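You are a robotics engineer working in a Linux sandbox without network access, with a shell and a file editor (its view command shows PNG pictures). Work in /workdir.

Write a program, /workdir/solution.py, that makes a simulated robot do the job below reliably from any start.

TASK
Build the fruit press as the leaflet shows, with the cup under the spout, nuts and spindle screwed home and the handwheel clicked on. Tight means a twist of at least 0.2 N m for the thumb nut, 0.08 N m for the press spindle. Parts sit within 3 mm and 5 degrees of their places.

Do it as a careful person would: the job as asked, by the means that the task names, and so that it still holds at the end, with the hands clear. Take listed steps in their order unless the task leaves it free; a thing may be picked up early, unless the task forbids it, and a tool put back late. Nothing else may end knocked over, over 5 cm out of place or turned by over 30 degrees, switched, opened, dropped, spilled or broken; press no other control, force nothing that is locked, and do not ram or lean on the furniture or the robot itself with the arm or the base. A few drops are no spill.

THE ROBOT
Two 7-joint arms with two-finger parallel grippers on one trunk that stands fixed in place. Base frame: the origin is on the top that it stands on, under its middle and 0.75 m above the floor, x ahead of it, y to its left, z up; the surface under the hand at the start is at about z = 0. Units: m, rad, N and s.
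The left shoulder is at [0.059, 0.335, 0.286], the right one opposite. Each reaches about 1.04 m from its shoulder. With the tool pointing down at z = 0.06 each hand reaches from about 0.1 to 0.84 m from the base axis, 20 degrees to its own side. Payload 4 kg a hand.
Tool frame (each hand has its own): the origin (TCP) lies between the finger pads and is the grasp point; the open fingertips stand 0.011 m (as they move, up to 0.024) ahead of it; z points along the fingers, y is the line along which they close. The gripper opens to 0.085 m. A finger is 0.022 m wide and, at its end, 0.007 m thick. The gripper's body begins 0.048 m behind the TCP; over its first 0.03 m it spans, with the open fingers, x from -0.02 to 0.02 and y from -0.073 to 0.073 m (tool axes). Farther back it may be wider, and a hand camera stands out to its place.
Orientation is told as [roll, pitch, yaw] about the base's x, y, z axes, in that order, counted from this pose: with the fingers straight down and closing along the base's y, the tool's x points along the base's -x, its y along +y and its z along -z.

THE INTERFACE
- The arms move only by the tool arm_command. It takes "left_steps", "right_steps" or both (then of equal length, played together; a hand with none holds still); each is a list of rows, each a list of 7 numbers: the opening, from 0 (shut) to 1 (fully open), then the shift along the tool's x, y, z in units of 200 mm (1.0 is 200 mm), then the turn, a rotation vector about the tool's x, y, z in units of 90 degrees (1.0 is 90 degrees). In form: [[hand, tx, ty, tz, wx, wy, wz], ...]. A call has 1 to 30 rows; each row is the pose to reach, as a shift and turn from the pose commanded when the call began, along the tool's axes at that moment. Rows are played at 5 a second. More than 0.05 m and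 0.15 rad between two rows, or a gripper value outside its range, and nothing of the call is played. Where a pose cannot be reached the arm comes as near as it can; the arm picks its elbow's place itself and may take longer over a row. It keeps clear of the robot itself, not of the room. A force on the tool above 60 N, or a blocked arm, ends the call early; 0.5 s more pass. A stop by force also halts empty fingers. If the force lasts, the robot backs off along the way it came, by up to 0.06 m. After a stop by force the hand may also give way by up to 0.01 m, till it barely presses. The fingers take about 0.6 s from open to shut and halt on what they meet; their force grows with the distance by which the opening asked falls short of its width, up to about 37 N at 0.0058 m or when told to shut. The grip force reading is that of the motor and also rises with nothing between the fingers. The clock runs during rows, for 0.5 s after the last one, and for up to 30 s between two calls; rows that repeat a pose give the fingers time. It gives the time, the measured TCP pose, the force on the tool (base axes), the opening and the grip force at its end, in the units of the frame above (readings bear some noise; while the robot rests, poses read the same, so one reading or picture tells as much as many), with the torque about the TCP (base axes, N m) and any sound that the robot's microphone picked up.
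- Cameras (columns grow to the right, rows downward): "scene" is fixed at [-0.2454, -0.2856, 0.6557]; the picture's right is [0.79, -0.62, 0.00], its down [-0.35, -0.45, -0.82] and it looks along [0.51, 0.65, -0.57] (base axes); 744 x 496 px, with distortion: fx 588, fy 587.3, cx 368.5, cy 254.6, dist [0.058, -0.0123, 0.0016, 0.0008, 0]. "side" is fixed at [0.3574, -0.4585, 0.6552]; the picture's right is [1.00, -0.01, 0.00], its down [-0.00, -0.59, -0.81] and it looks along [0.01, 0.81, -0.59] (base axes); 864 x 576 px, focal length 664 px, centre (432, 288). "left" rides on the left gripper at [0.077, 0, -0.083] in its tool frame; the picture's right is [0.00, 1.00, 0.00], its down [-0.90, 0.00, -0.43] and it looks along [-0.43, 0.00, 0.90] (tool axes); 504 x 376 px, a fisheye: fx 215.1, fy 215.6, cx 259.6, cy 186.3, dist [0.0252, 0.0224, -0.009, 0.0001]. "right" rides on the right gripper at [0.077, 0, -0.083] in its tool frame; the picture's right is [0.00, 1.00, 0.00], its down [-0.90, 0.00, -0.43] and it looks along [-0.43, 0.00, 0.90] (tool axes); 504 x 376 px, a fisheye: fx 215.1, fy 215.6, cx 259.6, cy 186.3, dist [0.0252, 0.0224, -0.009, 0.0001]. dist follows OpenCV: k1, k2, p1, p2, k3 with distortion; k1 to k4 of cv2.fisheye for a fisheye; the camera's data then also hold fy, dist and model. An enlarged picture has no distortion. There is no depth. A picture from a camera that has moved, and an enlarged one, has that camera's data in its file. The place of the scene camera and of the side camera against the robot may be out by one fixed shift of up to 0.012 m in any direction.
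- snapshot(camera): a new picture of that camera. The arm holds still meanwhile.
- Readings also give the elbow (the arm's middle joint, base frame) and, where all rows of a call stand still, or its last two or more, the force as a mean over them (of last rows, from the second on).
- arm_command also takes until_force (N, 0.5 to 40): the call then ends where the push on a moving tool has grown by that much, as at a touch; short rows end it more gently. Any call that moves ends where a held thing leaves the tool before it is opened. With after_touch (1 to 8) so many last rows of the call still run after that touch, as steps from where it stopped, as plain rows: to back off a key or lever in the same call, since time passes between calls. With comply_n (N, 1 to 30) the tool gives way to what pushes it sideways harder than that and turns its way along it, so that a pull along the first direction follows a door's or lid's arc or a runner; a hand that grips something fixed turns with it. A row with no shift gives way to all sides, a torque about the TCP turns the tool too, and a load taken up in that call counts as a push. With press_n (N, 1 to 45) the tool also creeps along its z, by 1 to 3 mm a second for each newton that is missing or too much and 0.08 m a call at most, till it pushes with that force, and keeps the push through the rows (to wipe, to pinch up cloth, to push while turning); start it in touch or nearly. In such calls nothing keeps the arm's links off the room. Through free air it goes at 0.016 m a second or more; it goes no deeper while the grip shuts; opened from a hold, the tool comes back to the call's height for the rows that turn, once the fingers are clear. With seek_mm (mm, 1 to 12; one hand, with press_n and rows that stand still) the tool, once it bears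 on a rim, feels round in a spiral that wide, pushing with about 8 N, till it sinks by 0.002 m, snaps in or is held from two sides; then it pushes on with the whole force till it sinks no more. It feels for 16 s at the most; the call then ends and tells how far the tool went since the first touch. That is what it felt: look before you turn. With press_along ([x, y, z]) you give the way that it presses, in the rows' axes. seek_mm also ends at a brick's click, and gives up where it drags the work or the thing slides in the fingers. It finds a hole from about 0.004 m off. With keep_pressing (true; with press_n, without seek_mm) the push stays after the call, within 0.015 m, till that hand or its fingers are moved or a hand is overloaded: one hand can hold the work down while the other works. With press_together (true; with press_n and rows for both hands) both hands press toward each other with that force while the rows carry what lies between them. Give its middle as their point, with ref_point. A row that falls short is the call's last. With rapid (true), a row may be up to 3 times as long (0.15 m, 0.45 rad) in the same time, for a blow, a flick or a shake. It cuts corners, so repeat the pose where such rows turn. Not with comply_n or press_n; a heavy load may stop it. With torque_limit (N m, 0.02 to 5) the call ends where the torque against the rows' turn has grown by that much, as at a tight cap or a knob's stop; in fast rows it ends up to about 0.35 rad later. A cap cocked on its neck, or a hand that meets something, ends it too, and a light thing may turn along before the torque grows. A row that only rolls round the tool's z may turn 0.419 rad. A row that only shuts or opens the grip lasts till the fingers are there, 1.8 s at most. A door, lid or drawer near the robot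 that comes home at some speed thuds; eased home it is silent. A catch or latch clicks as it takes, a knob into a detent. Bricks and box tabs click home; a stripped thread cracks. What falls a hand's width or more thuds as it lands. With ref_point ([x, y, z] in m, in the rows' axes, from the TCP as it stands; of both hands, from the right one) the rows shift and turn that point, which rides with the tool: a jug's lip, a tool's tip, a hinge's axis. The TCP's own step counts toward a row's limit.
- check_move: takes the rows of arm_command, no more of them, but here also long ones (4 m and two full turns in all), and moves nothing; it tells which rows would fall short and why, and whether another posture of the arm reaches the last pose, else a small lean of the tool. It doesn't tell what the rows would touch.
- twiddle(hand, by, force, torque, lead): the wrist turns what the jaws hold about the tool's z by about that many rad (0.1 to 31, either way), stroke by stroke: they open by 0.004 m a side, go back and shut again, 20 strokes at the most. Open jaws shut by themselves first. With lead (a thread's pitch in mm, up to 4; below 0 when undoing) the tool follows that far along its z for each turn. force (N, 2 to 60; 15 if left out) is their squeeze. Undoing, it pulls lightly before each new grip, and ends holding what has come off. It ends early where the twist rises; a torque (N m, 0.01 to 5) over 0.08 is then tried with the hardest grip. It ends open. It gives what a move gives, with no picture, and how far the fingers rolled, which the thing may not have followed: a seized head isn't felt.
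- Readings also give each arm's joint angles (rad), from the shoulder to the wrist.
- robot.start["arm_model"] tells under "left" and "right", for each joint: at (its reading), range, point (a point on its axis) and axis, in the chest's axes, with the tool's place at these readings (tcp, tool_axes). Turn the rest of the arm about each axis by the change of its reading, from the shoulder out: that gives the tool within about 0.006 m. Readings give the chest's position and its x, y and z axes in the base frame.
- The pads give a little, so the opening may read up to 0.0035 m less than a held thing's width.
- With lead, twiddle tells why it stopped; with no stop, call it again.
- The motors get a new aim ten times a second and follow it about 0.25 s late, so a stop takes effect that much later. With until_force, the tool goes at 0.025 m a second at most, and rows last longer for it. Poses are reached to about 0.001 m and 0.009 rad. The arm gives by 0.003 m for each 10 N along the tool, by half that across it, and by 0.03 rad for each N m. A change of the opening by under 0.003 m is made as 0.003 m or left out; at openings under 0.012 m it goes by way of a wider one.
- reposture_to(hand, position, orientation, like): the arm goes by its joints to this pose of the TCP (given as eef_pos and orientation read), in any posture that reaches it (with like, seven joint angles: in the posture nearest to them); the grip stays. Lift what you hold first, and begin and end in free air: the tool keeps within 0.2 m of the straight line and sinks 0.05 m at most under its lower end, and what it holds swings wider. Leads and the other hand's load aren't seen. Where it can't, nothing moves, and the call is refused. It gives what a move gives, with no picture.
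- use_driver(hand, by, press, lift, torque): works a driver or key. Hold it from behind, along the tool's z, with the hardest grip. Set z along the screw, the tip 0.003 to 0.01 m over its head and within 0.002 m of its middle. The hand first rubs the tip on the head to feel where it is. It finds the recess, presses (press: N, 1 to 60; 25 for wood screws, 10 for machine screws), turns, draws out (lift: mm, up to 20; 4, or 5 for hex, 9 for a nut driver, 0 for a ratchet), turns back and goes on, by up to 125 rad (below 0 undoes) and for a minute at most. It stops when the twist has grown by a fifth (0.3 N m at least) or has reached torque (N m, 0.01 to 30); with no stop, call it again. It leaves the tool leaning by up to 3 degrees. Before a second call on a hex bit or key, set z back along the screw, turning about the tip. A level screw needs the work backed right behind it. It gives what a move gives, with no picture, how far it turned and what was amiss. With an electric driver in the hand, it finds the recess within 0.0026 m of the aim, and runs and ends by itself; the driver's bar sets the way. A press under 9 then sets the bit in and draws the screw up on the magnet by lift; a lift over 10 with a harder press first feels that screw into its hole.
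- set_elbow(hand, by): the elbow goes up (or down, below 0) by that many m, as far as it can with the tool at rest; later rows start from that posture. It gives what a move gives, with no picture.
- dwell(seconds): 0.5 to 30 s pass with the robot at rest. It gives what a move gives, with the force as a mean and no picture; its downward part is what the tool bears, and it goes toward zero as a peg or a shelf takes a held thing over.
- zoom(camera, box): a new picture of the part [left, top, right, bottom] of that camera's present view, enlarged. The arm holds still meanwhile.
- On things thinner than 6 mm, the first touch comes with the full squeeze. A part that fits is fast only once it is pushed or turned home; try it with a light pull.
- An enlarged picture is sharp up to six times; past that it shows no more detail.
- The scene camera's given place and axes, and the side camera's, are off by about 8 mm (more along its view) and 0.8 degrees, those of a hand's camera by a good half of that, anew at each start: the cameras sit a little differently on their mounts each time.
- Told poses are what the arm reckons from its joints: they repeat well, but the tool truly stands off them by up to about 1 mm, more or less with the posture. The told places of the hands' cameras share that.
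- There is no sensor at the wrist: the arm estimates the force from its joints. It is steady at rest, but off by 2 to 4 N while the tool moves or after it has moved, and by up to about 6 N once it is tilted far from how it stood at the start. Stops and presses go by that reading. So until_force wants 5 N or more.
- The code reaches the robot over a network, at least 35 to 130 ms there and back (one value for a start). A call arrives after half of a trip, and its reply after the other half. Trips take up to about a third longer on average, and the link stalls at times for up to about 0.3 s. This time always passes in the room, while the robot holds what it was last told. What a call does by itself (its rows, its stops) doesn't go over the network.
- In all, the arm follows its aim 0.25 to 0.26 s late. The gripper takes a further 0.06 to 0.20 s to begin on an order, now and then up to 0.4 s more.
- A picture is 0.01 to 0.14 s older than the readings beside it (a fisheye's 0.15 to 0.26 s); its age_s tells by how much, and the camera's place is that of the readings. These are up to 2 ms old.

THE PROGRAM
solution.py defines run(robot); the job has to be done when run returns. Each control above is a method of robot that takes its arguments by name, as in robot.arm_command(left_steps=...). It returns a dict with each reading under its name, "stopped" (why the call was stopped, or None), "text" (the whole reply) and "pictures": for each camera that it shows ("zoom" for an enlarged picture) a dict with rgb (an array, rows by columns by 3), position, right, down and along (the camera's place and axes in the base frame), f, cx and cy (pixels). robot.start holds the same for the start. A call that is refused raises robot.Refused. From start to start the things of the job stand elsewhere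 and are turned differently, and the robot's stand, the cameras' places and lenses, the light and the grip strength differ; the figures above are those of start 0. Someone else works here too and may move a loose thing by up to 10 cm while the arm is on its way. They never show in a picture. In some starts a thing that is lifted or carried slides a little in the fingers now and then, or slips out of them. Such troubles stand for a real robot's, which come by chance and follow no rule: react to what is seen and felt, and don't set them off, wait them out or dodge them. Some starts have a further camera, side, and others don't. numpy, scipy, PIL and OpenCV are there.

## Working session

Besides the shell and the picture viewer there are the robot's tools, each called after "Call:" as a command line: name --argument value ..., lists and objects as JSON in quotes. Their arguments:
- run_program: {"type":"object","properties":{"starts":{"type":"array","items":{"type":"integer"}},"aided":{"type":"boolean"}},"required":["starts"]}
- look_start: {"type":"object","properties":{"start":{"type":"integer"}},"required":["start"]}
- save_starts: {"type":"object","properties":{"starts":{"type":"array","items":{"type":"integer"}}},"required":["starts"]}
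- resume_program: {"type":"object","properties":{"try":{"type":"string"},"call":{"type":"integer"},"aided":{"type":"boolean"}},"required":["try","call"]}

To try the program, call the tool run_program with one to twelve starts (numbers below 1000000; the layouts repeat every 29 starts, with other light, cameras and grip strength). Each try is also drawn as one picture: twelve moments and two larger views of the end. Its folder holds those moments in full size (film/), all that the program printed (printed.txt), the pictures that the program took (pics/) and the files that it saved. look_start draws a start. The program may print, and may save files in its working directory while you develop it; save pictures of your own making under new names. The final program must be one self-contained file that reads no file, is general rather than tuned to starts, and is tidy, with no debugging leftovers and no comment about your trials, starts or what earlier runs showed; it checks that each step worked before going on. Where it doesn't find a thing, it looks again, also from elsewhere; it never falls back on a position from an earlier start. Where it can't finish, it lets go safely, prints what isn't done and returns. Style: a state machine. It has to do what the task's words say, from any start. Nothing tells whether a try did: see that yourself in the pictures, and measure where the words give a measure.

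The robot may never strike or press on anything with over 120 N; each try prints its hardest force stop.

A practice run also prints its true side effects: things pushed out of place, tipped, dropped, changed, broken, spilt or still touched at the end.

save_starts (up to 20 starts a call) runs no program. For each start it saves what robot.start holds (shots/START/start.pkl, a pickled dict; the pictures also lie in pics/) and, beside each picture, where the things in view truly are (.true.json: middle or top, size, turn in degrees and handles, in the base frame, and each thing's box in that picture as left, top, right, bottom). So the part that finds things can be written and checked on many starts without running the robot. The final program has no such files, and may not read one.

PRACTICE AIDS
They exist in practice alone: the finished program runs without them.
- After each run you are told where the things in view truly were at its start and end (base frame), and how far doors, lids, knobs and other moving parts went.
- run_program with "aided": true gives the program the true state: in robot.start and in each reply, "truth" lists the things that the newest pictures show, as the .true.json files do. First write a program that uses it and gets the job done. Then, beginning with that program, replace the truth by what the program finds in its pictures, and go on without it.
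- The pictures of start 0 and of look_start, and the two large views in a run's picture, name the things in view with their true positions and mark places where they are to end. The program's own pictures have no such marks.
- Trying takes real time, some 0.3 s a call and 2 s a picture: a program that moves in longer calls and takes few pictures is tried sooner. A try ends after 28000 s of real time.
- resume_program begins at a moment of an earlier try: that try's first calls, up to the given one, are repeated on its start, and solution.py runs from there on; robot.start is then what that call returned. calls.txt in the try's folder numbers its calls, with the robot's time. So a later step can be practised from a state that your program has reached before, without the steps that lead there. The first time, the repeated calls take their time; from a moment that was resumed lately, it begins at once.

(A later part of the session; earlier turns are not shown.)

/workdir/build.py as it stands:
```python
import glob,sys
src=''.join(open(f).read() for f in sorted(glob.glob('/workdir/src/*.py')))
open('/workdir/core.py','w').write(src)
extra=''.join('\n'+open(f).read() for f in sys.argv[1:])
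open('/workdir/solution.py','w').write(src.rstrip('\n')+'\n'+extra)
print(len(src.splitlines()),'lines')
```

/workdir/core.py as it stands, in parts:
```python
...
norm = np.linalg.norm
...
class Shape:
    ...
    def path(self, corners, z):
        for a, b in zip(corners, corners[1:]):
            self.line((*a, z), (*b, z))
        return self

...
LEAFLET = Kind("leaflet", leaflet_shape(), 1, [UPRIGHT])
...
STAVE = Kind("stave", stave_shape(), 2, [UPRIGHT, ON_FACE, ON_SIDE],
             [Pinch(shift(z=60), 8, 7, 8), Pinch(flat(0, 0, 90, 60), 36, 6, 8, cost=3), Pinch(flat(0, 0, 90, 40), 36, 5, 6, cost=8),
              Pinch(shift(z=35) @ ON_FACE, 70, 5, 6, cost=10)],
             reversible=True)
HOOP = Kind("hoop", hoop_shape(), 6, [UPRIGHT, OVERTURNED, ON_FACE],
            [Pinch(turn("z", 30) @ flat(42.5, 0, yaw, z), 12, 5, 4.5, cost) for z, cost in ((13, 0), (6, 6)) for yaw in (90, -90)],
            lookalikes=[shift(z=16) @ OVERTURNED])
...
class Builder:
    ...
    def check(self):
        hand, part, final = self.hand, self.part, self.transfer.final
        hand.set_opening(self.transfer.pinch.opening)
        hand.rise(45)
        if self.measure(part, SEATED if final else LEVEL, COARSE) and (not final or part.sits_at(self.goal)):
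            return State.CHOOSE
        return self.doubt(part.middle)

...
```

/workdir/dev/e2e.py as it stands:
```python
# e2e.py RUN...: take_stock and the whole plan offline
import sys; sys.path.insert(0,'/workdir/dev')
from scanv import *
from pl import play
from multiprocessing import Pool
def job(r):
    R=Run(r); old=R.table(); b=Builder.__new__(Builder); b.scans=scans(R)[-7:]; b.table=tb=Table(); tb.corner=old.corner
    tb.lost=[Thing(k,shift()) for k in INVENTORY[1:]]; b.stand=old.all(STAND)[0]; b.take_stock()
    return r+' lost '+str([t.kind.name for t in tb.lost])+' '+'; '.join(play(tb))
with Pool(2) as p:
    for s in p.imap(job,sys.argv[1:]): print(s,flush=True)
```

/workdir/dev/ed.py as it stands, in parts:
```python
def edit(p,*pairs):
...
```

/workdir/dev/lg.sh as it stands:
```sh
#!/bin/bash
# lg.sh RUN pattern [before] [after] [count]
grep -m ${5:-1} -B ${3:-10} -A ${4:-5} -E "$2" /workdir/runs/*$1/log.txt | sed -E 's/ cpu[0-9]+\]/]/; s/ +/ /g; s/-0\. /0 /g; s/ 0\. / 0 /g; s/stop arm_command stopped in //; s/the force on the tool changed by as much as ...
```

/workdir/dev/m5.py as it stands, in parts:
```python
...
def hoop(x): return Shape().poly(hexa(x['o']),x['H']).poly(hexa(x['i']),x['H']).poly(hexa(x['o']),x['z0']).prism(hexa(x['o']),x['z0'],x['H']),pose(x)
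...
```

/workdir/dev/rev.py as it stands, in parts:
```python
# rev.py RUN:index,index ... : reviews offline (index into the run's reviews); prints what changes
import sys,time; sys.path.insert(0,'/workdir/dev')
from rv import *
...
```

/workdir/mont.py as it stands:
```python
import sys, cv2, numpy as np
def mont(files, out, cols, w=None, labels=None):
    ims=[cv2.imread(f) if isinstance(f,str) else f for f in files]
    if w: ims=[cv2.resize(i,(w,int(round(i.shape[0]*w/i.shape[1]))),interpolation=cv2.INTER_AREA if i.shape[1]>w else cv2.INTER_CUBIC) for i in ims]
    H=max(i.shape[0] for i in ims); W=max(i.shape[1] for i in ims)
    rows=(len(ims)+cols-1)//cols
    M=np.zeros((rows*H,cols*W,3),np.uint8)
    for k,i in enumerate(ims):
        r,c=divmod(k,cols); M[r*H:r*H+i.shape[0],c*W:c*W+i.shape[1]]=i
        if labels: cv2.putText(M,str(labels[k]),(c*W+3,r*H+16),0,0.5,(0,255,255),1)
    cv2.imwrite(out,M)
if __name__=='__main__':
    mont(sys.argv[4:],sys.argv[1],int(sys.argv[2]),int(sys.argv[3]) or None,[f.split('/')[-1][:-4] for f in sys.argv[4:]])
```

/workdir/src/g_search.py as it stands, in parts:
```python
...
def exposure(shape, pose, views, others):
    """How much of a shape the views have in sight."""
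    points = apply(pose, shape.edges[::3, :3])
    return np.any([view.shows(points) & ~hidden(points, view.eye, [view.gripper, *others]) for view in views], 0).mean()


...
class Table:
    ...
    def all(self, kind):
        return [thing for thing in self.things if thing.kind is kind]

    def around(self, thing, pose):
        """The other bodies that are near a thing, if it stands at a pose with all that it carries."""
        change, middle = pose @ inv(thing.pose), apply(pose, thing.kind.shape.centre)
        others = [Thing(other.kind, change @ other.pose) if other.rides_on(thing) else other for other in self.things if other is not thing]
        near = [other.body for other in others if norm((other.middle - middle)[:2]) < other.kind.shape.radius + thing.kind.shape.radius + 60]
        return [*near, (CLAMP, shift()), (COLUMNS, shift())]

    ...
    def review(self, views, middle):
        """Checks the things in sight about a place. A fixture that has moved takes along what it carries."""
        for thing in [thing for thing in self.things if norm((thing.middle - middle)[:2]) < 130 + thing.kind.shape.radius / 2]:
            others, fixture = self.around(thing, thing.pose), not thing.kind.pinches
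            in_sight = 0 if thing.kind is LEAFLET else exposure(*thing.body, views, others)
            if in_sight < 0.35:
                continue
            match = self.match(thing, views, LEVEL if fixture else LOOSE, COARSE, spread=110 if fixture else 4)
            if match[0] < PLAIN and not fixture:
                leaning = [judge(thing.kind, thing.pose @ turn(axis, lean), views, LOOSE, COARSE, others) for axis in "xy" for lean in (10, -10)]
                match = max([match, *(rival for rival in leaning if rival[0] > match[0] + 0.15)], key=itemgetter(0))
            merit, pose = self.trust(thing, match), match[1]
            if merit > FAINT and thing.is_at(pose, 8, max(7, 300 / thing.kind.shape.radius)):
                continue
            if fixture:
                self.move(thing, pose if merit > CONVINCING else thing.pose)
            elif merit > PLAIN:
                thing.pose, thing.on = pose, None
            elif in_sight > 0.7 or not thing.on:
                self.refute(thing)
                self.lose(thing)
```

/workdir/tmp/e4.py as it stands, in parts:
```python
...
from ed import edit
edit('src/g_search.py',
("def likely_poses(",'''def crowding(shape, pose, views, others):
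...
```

```bash
cd /workdir; bash dev/lg.sh 036_start47 "SEEK" 12 32 | grep -v "many\|print"; echo; bash dev/lg.sh 036_start68 "SEEK" 12 32 | grep -v "print"; bash dev/lg.sh 036_start47 "RELAY" 6 1
```

```text
[581 c340] APPROACH stave 5 left 
[588 c344] v113 measure stave OK 1.00 d [ 1.3 -0.4 0 0 0 0.5] -> [ 220.9 187.9 12. 0 0.1 -110.4]
[588 c344] GRIP stave 5 left 
[595 c350] v114 measure stave OK 1.00 d [ 0 0.2 0 0 0 0 ] -> [ 221.1 187.8 12. 0 0.1 -110.5]
[602 c353] CARRY stave 5 left 
[602 c354] v115 held stave OK 1.00 d [ 0.3 0 -0.3 0.1 -0.5 0 ] -> [ 220.5 187.6 47.3 0.1 -0.4 -110.4]
[610 c358] SEAT stave 5 left 
[610 c359] v116 base pan OK 0.97 d [-0.2 -0.3 0 0 0. 0.1] -> [381.5 476.3 60. 0 0. 172.8]
[610 c360] v117 held stave OK 0.90 d [-0.2 -0.2 -0.2 0.1 -0.6 0.3] -> [344.9 461. 115.8 -0.1 -0.2 -67. ]
[617 c366] v118 base pan OK 0.93 d [ 0 0. 0 0 0 0.] -> [381.5 476.3 60. 0 0. 172.8]
[617 c367] v119 held stave OK 0.89 d [ 0.2 -0.1 -0.2 0 -0.8 0 ] -> [346.2 461.6 85.9 0.1 0 -67.2]
[626 c373] row 8 (left hand): TOUCH None
[643 c374] SEEK
[644 c376] v120 held stave OK 0.93 d [ 0.5 -0.4 -0.2 0 -1.2 0.1] -> [345.9 458.9 87.6 0.3 -0.1 -66.8]
[650 c382] v121 base pan OK 0.92 d [-0.9 1.4 0 0 0 0.6] -> [382.2 474.8 60. 0 0. 173.4]
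[650 c383] v122 held stave OK 0.93 d [-0.3 -0.3 -0.3 -0.1 -0.5 0.1] -> [344.6 461.3 85.8 -0.1 0.4 -67.1]
[659 c389] row 9 (left hand): TOUCH None
[676 c390] SEEK
[676 c390] CHECK stave 5 left 
[680 c393] v123 measure stave OK 0.98 d [ 0.5 -0.4 0 0 -0.5 0.1] -> [346.2 459.2 63.9 -0.2 0.1 -67.1]
[680 c393] CHOOSE stave 5 left 
[680 c393] CHOOSE stave 5 left 
[680 c393] plan stave_6 stave left cost 11.6 w 8 lean 24 24 [184.4 203.2 12. 0 -0.1 69.1] [350.5 498.3 64. 0 0 53.4]
[680 c393] APPROACH stave 6 left 
[691 c397] v124 measure stave OK 0.98 d [-1.1 0.4 0 0 0 0.1] -> [183.6 202.3 12. 0 -0.1 69.1]
[691 c397] GRIP stave 6 left 
[693 c399] v125 measure stave OK 1.00 d [-0.7 -0.1 0 0 0 -0.1] -> [183.4 201.6 12. 0 -0.1 69.1]
[706 c407] CARRY stave 6 left 
[706 c408] v126 held stave OK 1.00 d [ 0.4 0 0 0.1 -0.2 -0.3] -> [183.6 201.8 47.2 0.1 -0.2 69.1]
[717 c412] SEAT stave 6 left 
[717 c413] v127 base pan OK 0.99 d [-0.7 -0.5 0 0 0 0.5] -> [382.9 475.2 60. 0 0. 173.9]
[717 c414] v128 held stave OK 1.00 d [ 0.2 -0.1 -0.2 0 -0.1 -0.2] -> [350.4 498.3 116.1 -0.2 0.2 53.4]
[725 c420] v129 base pan OK 0.99 d [0 0 0 0 0 0.] -> [383. 475.2 60. 0 0. 174. ]
[725 c421] v130 held stave OK 1.00 d [-0.1 0 -0.2 0 0.2 -0.1] -> [350.3 497.7 85.8 0.3 0.7 54. ]
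[734 c427] row 10 (left hand): TOUCH None
[734 c427] CHECK stave 6 left 
[737 c430] v131 measure stave OK 0.96 d [-0.4 0.6 -0.1 0 0 0 ] -> [350.2 498.4 63.9 0.1 0 53.9]
[737 c430] CHOOSE stave 6 left 
[737 c430] CHOOSE stave 6 left 
[737 c430] REVIEW stave 6 left [352.9 478.8 90. ]
[756 c438] views [132, 133, 134]

[772 c475] CARRY yoke left 
[772 c476] v134 held yoke OK 0.99 d [ 0.5 -0.2 -0.7 0 -0.1 0.2] -> [157.4 -10.8 34.1 0 -0.1 82.1]
[776 c478] SEAT yoke left 
[776 c479] v135 base stand OK 0.86 d [ 0.6 -1.3 0 0. 0 0.1] -> [ 420. 6.3 0 0 0 -179.7]
[776 c480] v136 held yoke OK 0.98 d [ 0.5 -0.1 -0.7 0 -0.1 0.2] -> [420.5 5.2 237.6 -0.1 0.1 90.2]
[784 c486] v137 base stand OK 0.97 d [ 0.2 -0.6 0 0 0 -0.2] -> [ 419.8 6.9 0 0 0 -179.9]
[784 c487] v138 held yoke OK 0.98 d [ 0.5 -0.1 -0.7 0 -0.1 0.1] -> [420.2 6.2 208. 0.4 0 90.7]
[792 c493] row 5 (left hand): TOUCH None
[793 c495] v139 held yoke OK 0.98 d [ 0.5 -0.1 -0.7 0 -0.2 0.2] -> [420.4 7.3 212.4 -0.1 0 90.2]
[796 c498] v140 base stand OK 0.90 d [ 0 -1. 0 0 0 0.1] -> [ 419.8 7.9 0 0 0 -179.8]
[796 c499] v141 held yoke OK 0.98 d [ 0.5 -0.1 -0.7 0 -0.3 0.2] -> [420. 7. 208.2 -0.2 0 90.2]
[804 c505] row 6 (left hand): TOUCH None
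[810 c506] SEEK
[810 c506] row 4 (left hand): it sank and bears again, or is held from two sides; the commanded pose is now th heard None
[810 c506] CHECK yoke left 
[814 c509] v142 measure yoke OK 0.89 d [-0.6 0.2 -0.3 0.3 0.6 -0.1] -> [420.3 4. 165.7 0.2 0.4 89.4]
[814 c509] CHOOSE yoke left 
[814 c509] REVIEW yoke left [420.3 4.1 90. ]
[839 c518] views [143, 144, 145]
[839 c518] v145 many stand OK 0.89 d [-0.1 2.2 -0.1 -0.1 0 -0.4] -> [419.8 5.7 -0.1 -0.1 0 179.8]
[839 c518] v145 many pan OK 0.84 d [-0.3 2.6 -0.1 -0.1 0.3 0.2] -> [ 419.2 4.7 59.9 -0.1 0.3 -179.3]
[839 c518] v145 many stave OK 0.80 d [ 3.3 3.1 2.3 2.9 -1.5 0.7] -> [ 385.5 22.3 66.2 2.9 -1.5 -118.8]
[839 c518] v145 many stave OK 0.87 d [-2.2 0.5 0.8 0.6 0.2 0.2] -> [453.5 25.3 64.8 0.6 0.2 120.8]
[839 c518] v145 many yoke OK 0.95 d [ 1.1 0.4 -0.6 -0.6 -0.4 0 ] -> [419.9 5.1 165.1 -0.4 0 89.4]
[839 c518] v145 many hoop OK 0.91 d [-0.5 2.3 -0.4 0 -0.3 0.2] -> [ 418.6 6.1 120.5 0 -0.3 -179.2]
[839 c518] v145 many plunger OK 0.92 d [-0.3 2.6 -0.6 -0.4 -0.6 0 ] -> [ 418.3 5.7 75.4 -0.4 -0.6 -179.4]
[839 c518] v145 many cup OK 1.00 d [ 0.2 2. -0.2 0.6 -0.1 0 ] -> [ 323.5 5.6 13.8 0.6 -0.1 -179.8]
[839 c518] CHOOSE yoke left 
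[839 c518] plan yoke yoke right cost 0.5 w 30 lean 0 0 [420.3 4. 165.7 -0.2 -0.4 -90.6] [419.8 7.9 166. 0 0. -89.8]
[839 c518] APPROACH yoke left 
[857 c523] v146 measure yoke OK 0.94 d [-0.8 -0.1 -0.1 0 0. 0.2] -> [420.1 4.8 165.6 -0.2 -0.4 -90.4]
[857 c523] GRIP yoke right 
[864 c529] v147 measure yoke OK 0.93 d [-0.4 -0.2 -0.1 0 0. 0.1] -> [419.9 5.2 165.5 -0.2 -0.4 -90.4]
[872 c533] CARRY yoke right 
[872 c534] v148 held yoke OK 0.99 d [ 0.7 -0.1 -0.5 -0.1 -0.4 -0.3] -> [419.6 3.8 211.7 -0.2 -0.8 -90.6]
[874 c535] SEAT yoke right 
[874 c536] v149 base stand OK 0.90 d [ 0.6 2.7 0 0. 0 -0.7] -> [419.2 5.2 0 0 0 179.5]
[874 c537] v150 held yoke OK 0.99 d [ 0.7 -0.1 -0.8 0 -0.1 -0.4] -> [419.7 8. 238.2 0 0.1 -90.1]
[882 c543] v151 base stand OK 0.90 d [ 0.1 0.8 0 0 0 -0.3] -> [419.1 4.4 0 0 0 179.2]
[882 c544] v152 held yoke OK 0.99 d [ 0.7 0 -0.6 0 -0.2 -0.3] -> [419.7 5. 208.4 0 0 -90.5]
[892 c550] CHECK yoke right 
[896 c553] v153 measure yoke OK 0.92 d [-0.6 -0.5 -0.4 -0.2 0.7 0.1] -> [419.1 4.5 165.6 -0.2 0.4 -90.3]
[896 c553] CHOOSE yoke right 
[896 c553] CHOOSE yoke right 
[433 c248] row 11 (left hand): TOUCH None
[433 c248] CHECK stave 2 left 
[436 c251] v91 measure stave OK 0.85 d [ 0.1 -0.6 0 -0.6 -0.3 0.2] -> [386.6 516.7 64. -0.9 -0.1 172.8]
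[436 c251] CHOOSE stave 2 left 
[436 c251] print stave 2: in place
[436 c251] CHOOSE stave 2 left 
[436 c251] plan stave_3 stave right cost 6.0 w 8 lean 12 12 RELAY [ 210.1 270.5 12.1 0 0.1 -110.9] [296.4 331.3 0 0. 0 180. ]
[436 c251] APPROACH stave 3 left 
```

```bash
cd /workdir; export OMP_NUM_THREADS=1 OPENCV_FOR_THREADS_NUM=1; cat > tmp/e1.py <<'E'
import sys; sys.path.insert(0,'/workdir/dev')
from ed import edit
edit('src/g_search.py',
(('        """Checks the things in sight about a place. A fixture','            if in_sight < 0.35:'),
'''        """Checks the things in sight about a place, fixtures first and then from the top down.

        A fixture that has moved takes along what it carries. Staves that the hoop binds need no check.
        """
        near = [thing for thing in self.things if norm((thing.middle - middle)[:2]) < 130 + thing.kind.shape.radius / 2]
        for thing in sorted(near, key=lambda thing: (bool(thing.kind.pinches), -thing.bottom)):
            others, fixture = self.around(thing, thing.pose), not thing.kind.pinches
            bound = thing.kind is STAVE and any(hoop.on and hoop.on is thing.on for hoop in self.all(HOOP))
            in_sight = 0 if bound or thing.kind is LEAFLET else exposure(*thing.body, views, others)
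'''))
E
python3 tmp/e1.py; python3 build.py x2.py x3.py; cat dev/rev.py | head -40; cat dev/low.py; python3 dev/low.py 036 | cut -c1-200 | head -40
```

```text
2088 lines
# rev.py RUN:index,index ... : reviews offline (index into the run's reviews); prints what changes
import sys,time; sys.path.insert(0,'/workdir/dev')
from rv import *
import core
from multiprocessing import Pool
def reviews(r):
    out=[]
    for l in open(folder(r)+'/log.txt'):
        if ' REVIEW ' in l: p=np.array(l.split('[')[-1].strip(' ]\n').split(),float)
        if ' views ' in l: out.append((eval(l.split('views')[1]),p))
    return out
def job(a):
    r,(ns,point)=a; R=Run(r); tb=R.table(ns[-1]); views=[R.view(n) for n in ns]; before={t:(t.pose,t.on) for t in tb.things}; t0=time.process_time(); out=[]
    adopt=tb.adopt
    def ad(thing,m):
        m=sorted(m,key=lambda m:-m[0]); out.append(f"adopt {thing.kind.name} {m[0][0]:.2f} {show(m[0][1]).round().astype(int).tolist()} next {[round(float(k),2) for k,p in m if norm(apply(p,thing.kind.shape.centre)-apply(m[0][1],thing.kind.shape.centre))>15][:2]}"); return adopt(thing,m)
    tb.adopt=ad
    tb.review(views,point)
    for t,(p,on) in before.items():
        if t in tb.lost: out.append(f'LOST {t.kind.name}')
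        elif not np.allclose(p,t.pose): out.append(f'MOVED {t.kind.name} %.0f/%.0f'%t.distance_from(p))
    if FIND:
        for t in tb.lost[:]:
            if t.kind.pinches: tb.find(t,views,point,210)
    return f'{r} v{ns[-1]} {time.process_time()-t0:.0f}s '+'; '.join(out)
if __name__=='__main__':
    FIND='-n' not in sys.argv; jobs=[]
    for a in sys.argv[1:]:
        if a=='-n': continue
        r,_,k=a.partition(':'); vs=reviews(r); jobs+=[(r,v) for i,v in enumerate(vs) if not k or str(i) in k.split(',') or f'v{v[0][-1]}' in k.split(',')]
    with Pool(2) as p:
        for s in p.imap(job,jobs): print(s,flush=True)
import sys,re,glob,collections
low=collections.defaultdict(list)
for d in sorted(sum((glob.glob(f'/workdir/runs/{a}*') for a in sys.argv[1:]),[])):
    for l in open(d+'/log.txt'):
        m=re.search(r' v(\d+) (measure|held|base|many) (\w+) (OK|FAIL) (\S+)',l)
        if m and float(m[5])>0.25: low[m[3],m[2]].append((float(m[5]),d.split('/')[-1].replace('_start','_')+':'+m[1]))
for k in sorted(low):
    v=sorted(low[k]); 
    if v[0][0]<0.72: print(*k,len(v),'med %.2f'%v[len(v)//2][0],*[f'{a:.2f}@{b}' for a,b in v[:4]])
cup held 37 med 0.99 0.59@036_66:56 0.84@036_29:61 0.88@036_29:65 0.89@036_77:56
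rack many 8 med 0.71 0.68@036_66:114 0.70@036_29:138 0.70@036_46:134 0.70@036_59:127
spindle measure 189 med 0.98 0.62@036_61:200 0.77@036_72:193 0.79@036_40:205 0.80@036_46:216
stand base 76 med 0.90 0.58@036_59:139 0.70@036_40:61 0.73@036_46:53 0.74@036_66:59
stave held 223 med 0.95 0.70@036_61:70 0.81@036_66:72 0.81@036_77:83 0.82@036_44:84
stave many 111 med 0.91 0.34@036_61:272 0.54@036_61:239 0.60@036_61:233 0.63@036_46:248
yoke base 181 med 0.97 0.62@036_46:220 0.71@036_40:178 0.75@036_46:218 0.79@036_46:244
yoke held 46 med 0.98 0.70@036_47:155 0.70@036_47:157 0.93@036_46:147 0.93@036_47:153
```

```bash
cd /workdir; export OMP_NUM_THREADS=1; cat > tmp/mm.py <<'E'
import sys; sys.path.insert(0,'/workdir'); import cv2,glob
from mont import mont
ims=[]
for a in sys.argv[1:]:
    r,n=a.split(':'); r=r.replace('_','_start'); ims.append(cv2.imread(f'/workdir/runs/{r}/v{int(n):03d}.jpg'))
mont(ims,'/workdir/tmp/m.png',3,None,sys.argv[1:])
E
python3 tmp/mm.py 036_59:139 036_66:56 036_61:200 036_46:220 036_68:140 036_47:118; grep -h " v139 \| v141 " runs/036_start59/log.txt | cut -c1-170;  grep -h " v200 " runs/036_start61/log.txt | cut -c1-170; grep -h " v220 " runs/036_start46/log.txt | cut -c1-170
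```

```text
[800 c498 cpu143]   v139 base stand OK 0.58  d [ 0.1 -0.2 -0.  -0.   0.  -0.3] -> [ 372.7  -31.6    0.     0.     0.  -179.4]
[807 c505 cpu144]   v141 base stand OK 0.81  d [ 1.2  0.1  0.  -0.  -0.  -0.7] -> [371.5 -31.8   0.    0.    0.  180. ]
[1391 c730 cpu158]   v200 measure spindle OK 0.62 (0.62 0.62 of 6) d [-0.2  0.3  0.4 -0.2 -0.   0. ] -> [ 333.3 -181.8   13.8  179.8  -90.   -42.3]
[1597 c801 cpu206]   v220 base yoke OK 0.62 (0.62 0.60 of 6) d [ 1.1 -0.4 -0.   0.   0.   0.2] -> [439.9  -2.7 166.    0.    0.  -89.2]
```

View /workdir/tmp/m.png

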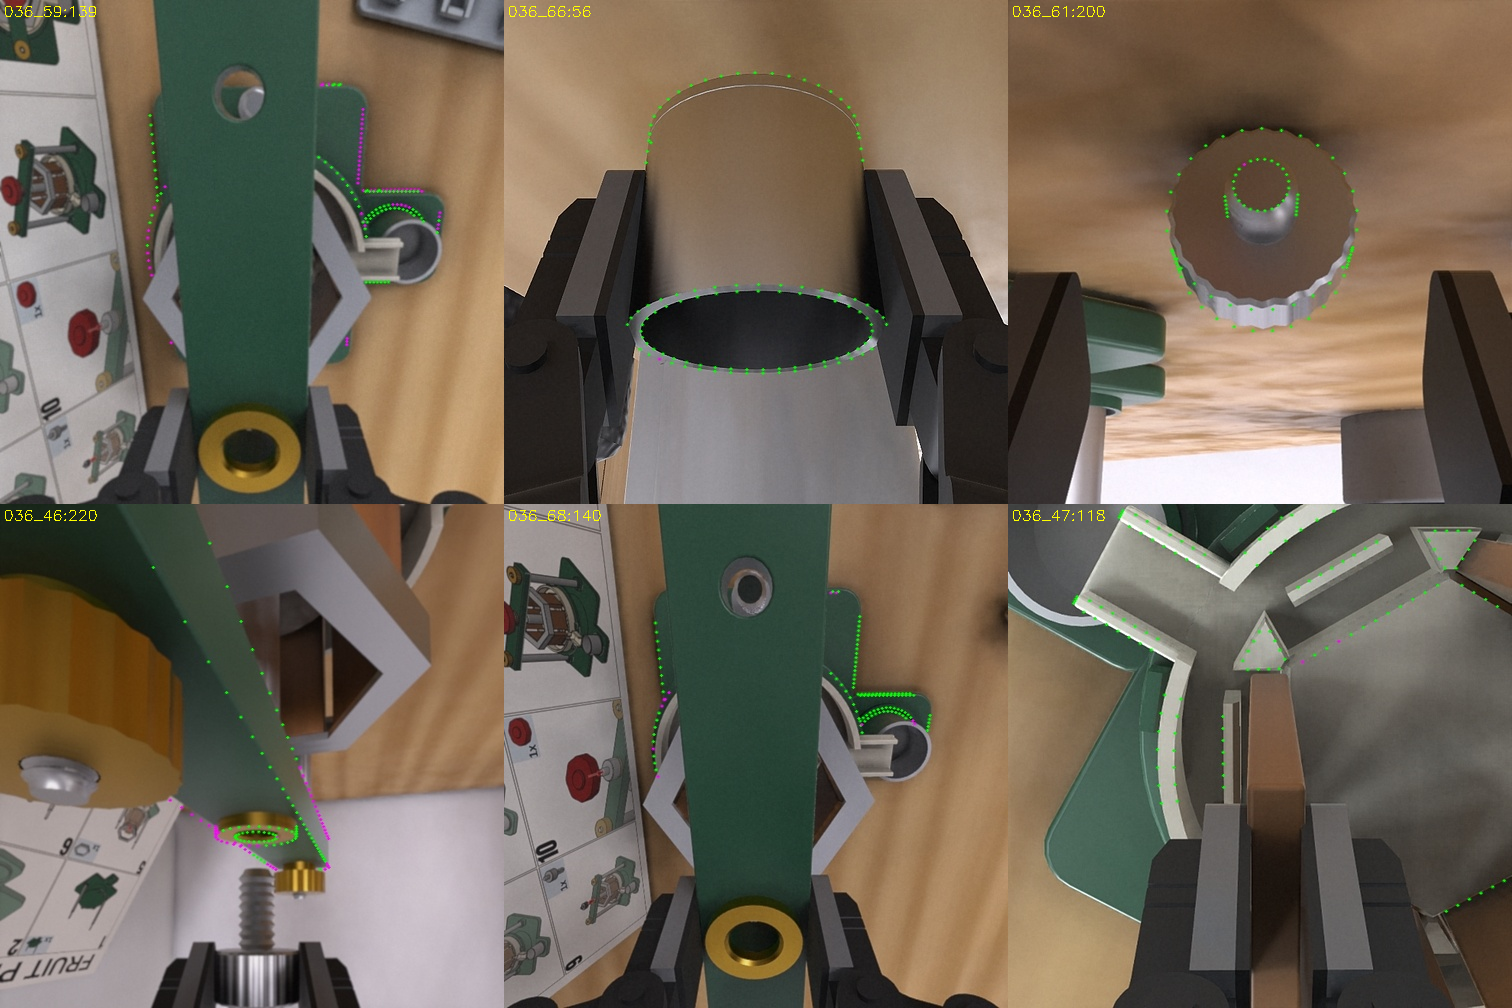

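```bash
cd /workdir; export OMP_NUM_THREADS=1 OPENCV_FOR_THREADS_NUM=1; cp -r src tmp/src_037; sed -i "s/^DROP, MOST, DROP_SPAN, DROP_KINDS = [0-9.]*,/DROP, MOST, DROP_SPAN, DROP_KINDS = 0.25,/" x3.py; python3 build.py x2.py x3.py; timeout 500 python3 dev/rev.py -n 036_start61:v233 036_start68 036_start29 | cut -c1-200; timeout 300 python3 dev/e2e.py runs/036_start72 | cut -c1-200
```

```text
2088 lines
036_start61 v233 2s 
036_start68 v114 2s 
036_start68 v145 1s 
036_start68 v242 2s 
036_start29 v125 1s 
036_start29 v138 1s 
036_start29 v147 1s 
036_start29 v161 1s 
036_start29 v167 1s 
036_start29 v261 1s 
runs/036_start72 lost [] cup l 1 w42 0/0; pan l 1 w3.5 0/0; stave r 3 w36 0/0; stave r 3 w36 0/0; stave l 0 w8 0/0; stave l 0 w8 0/0; stave l 1 w8 0/0; stave l 0 w8 0/0; hoop r 9 w12 0/0; plunger r 0 
```

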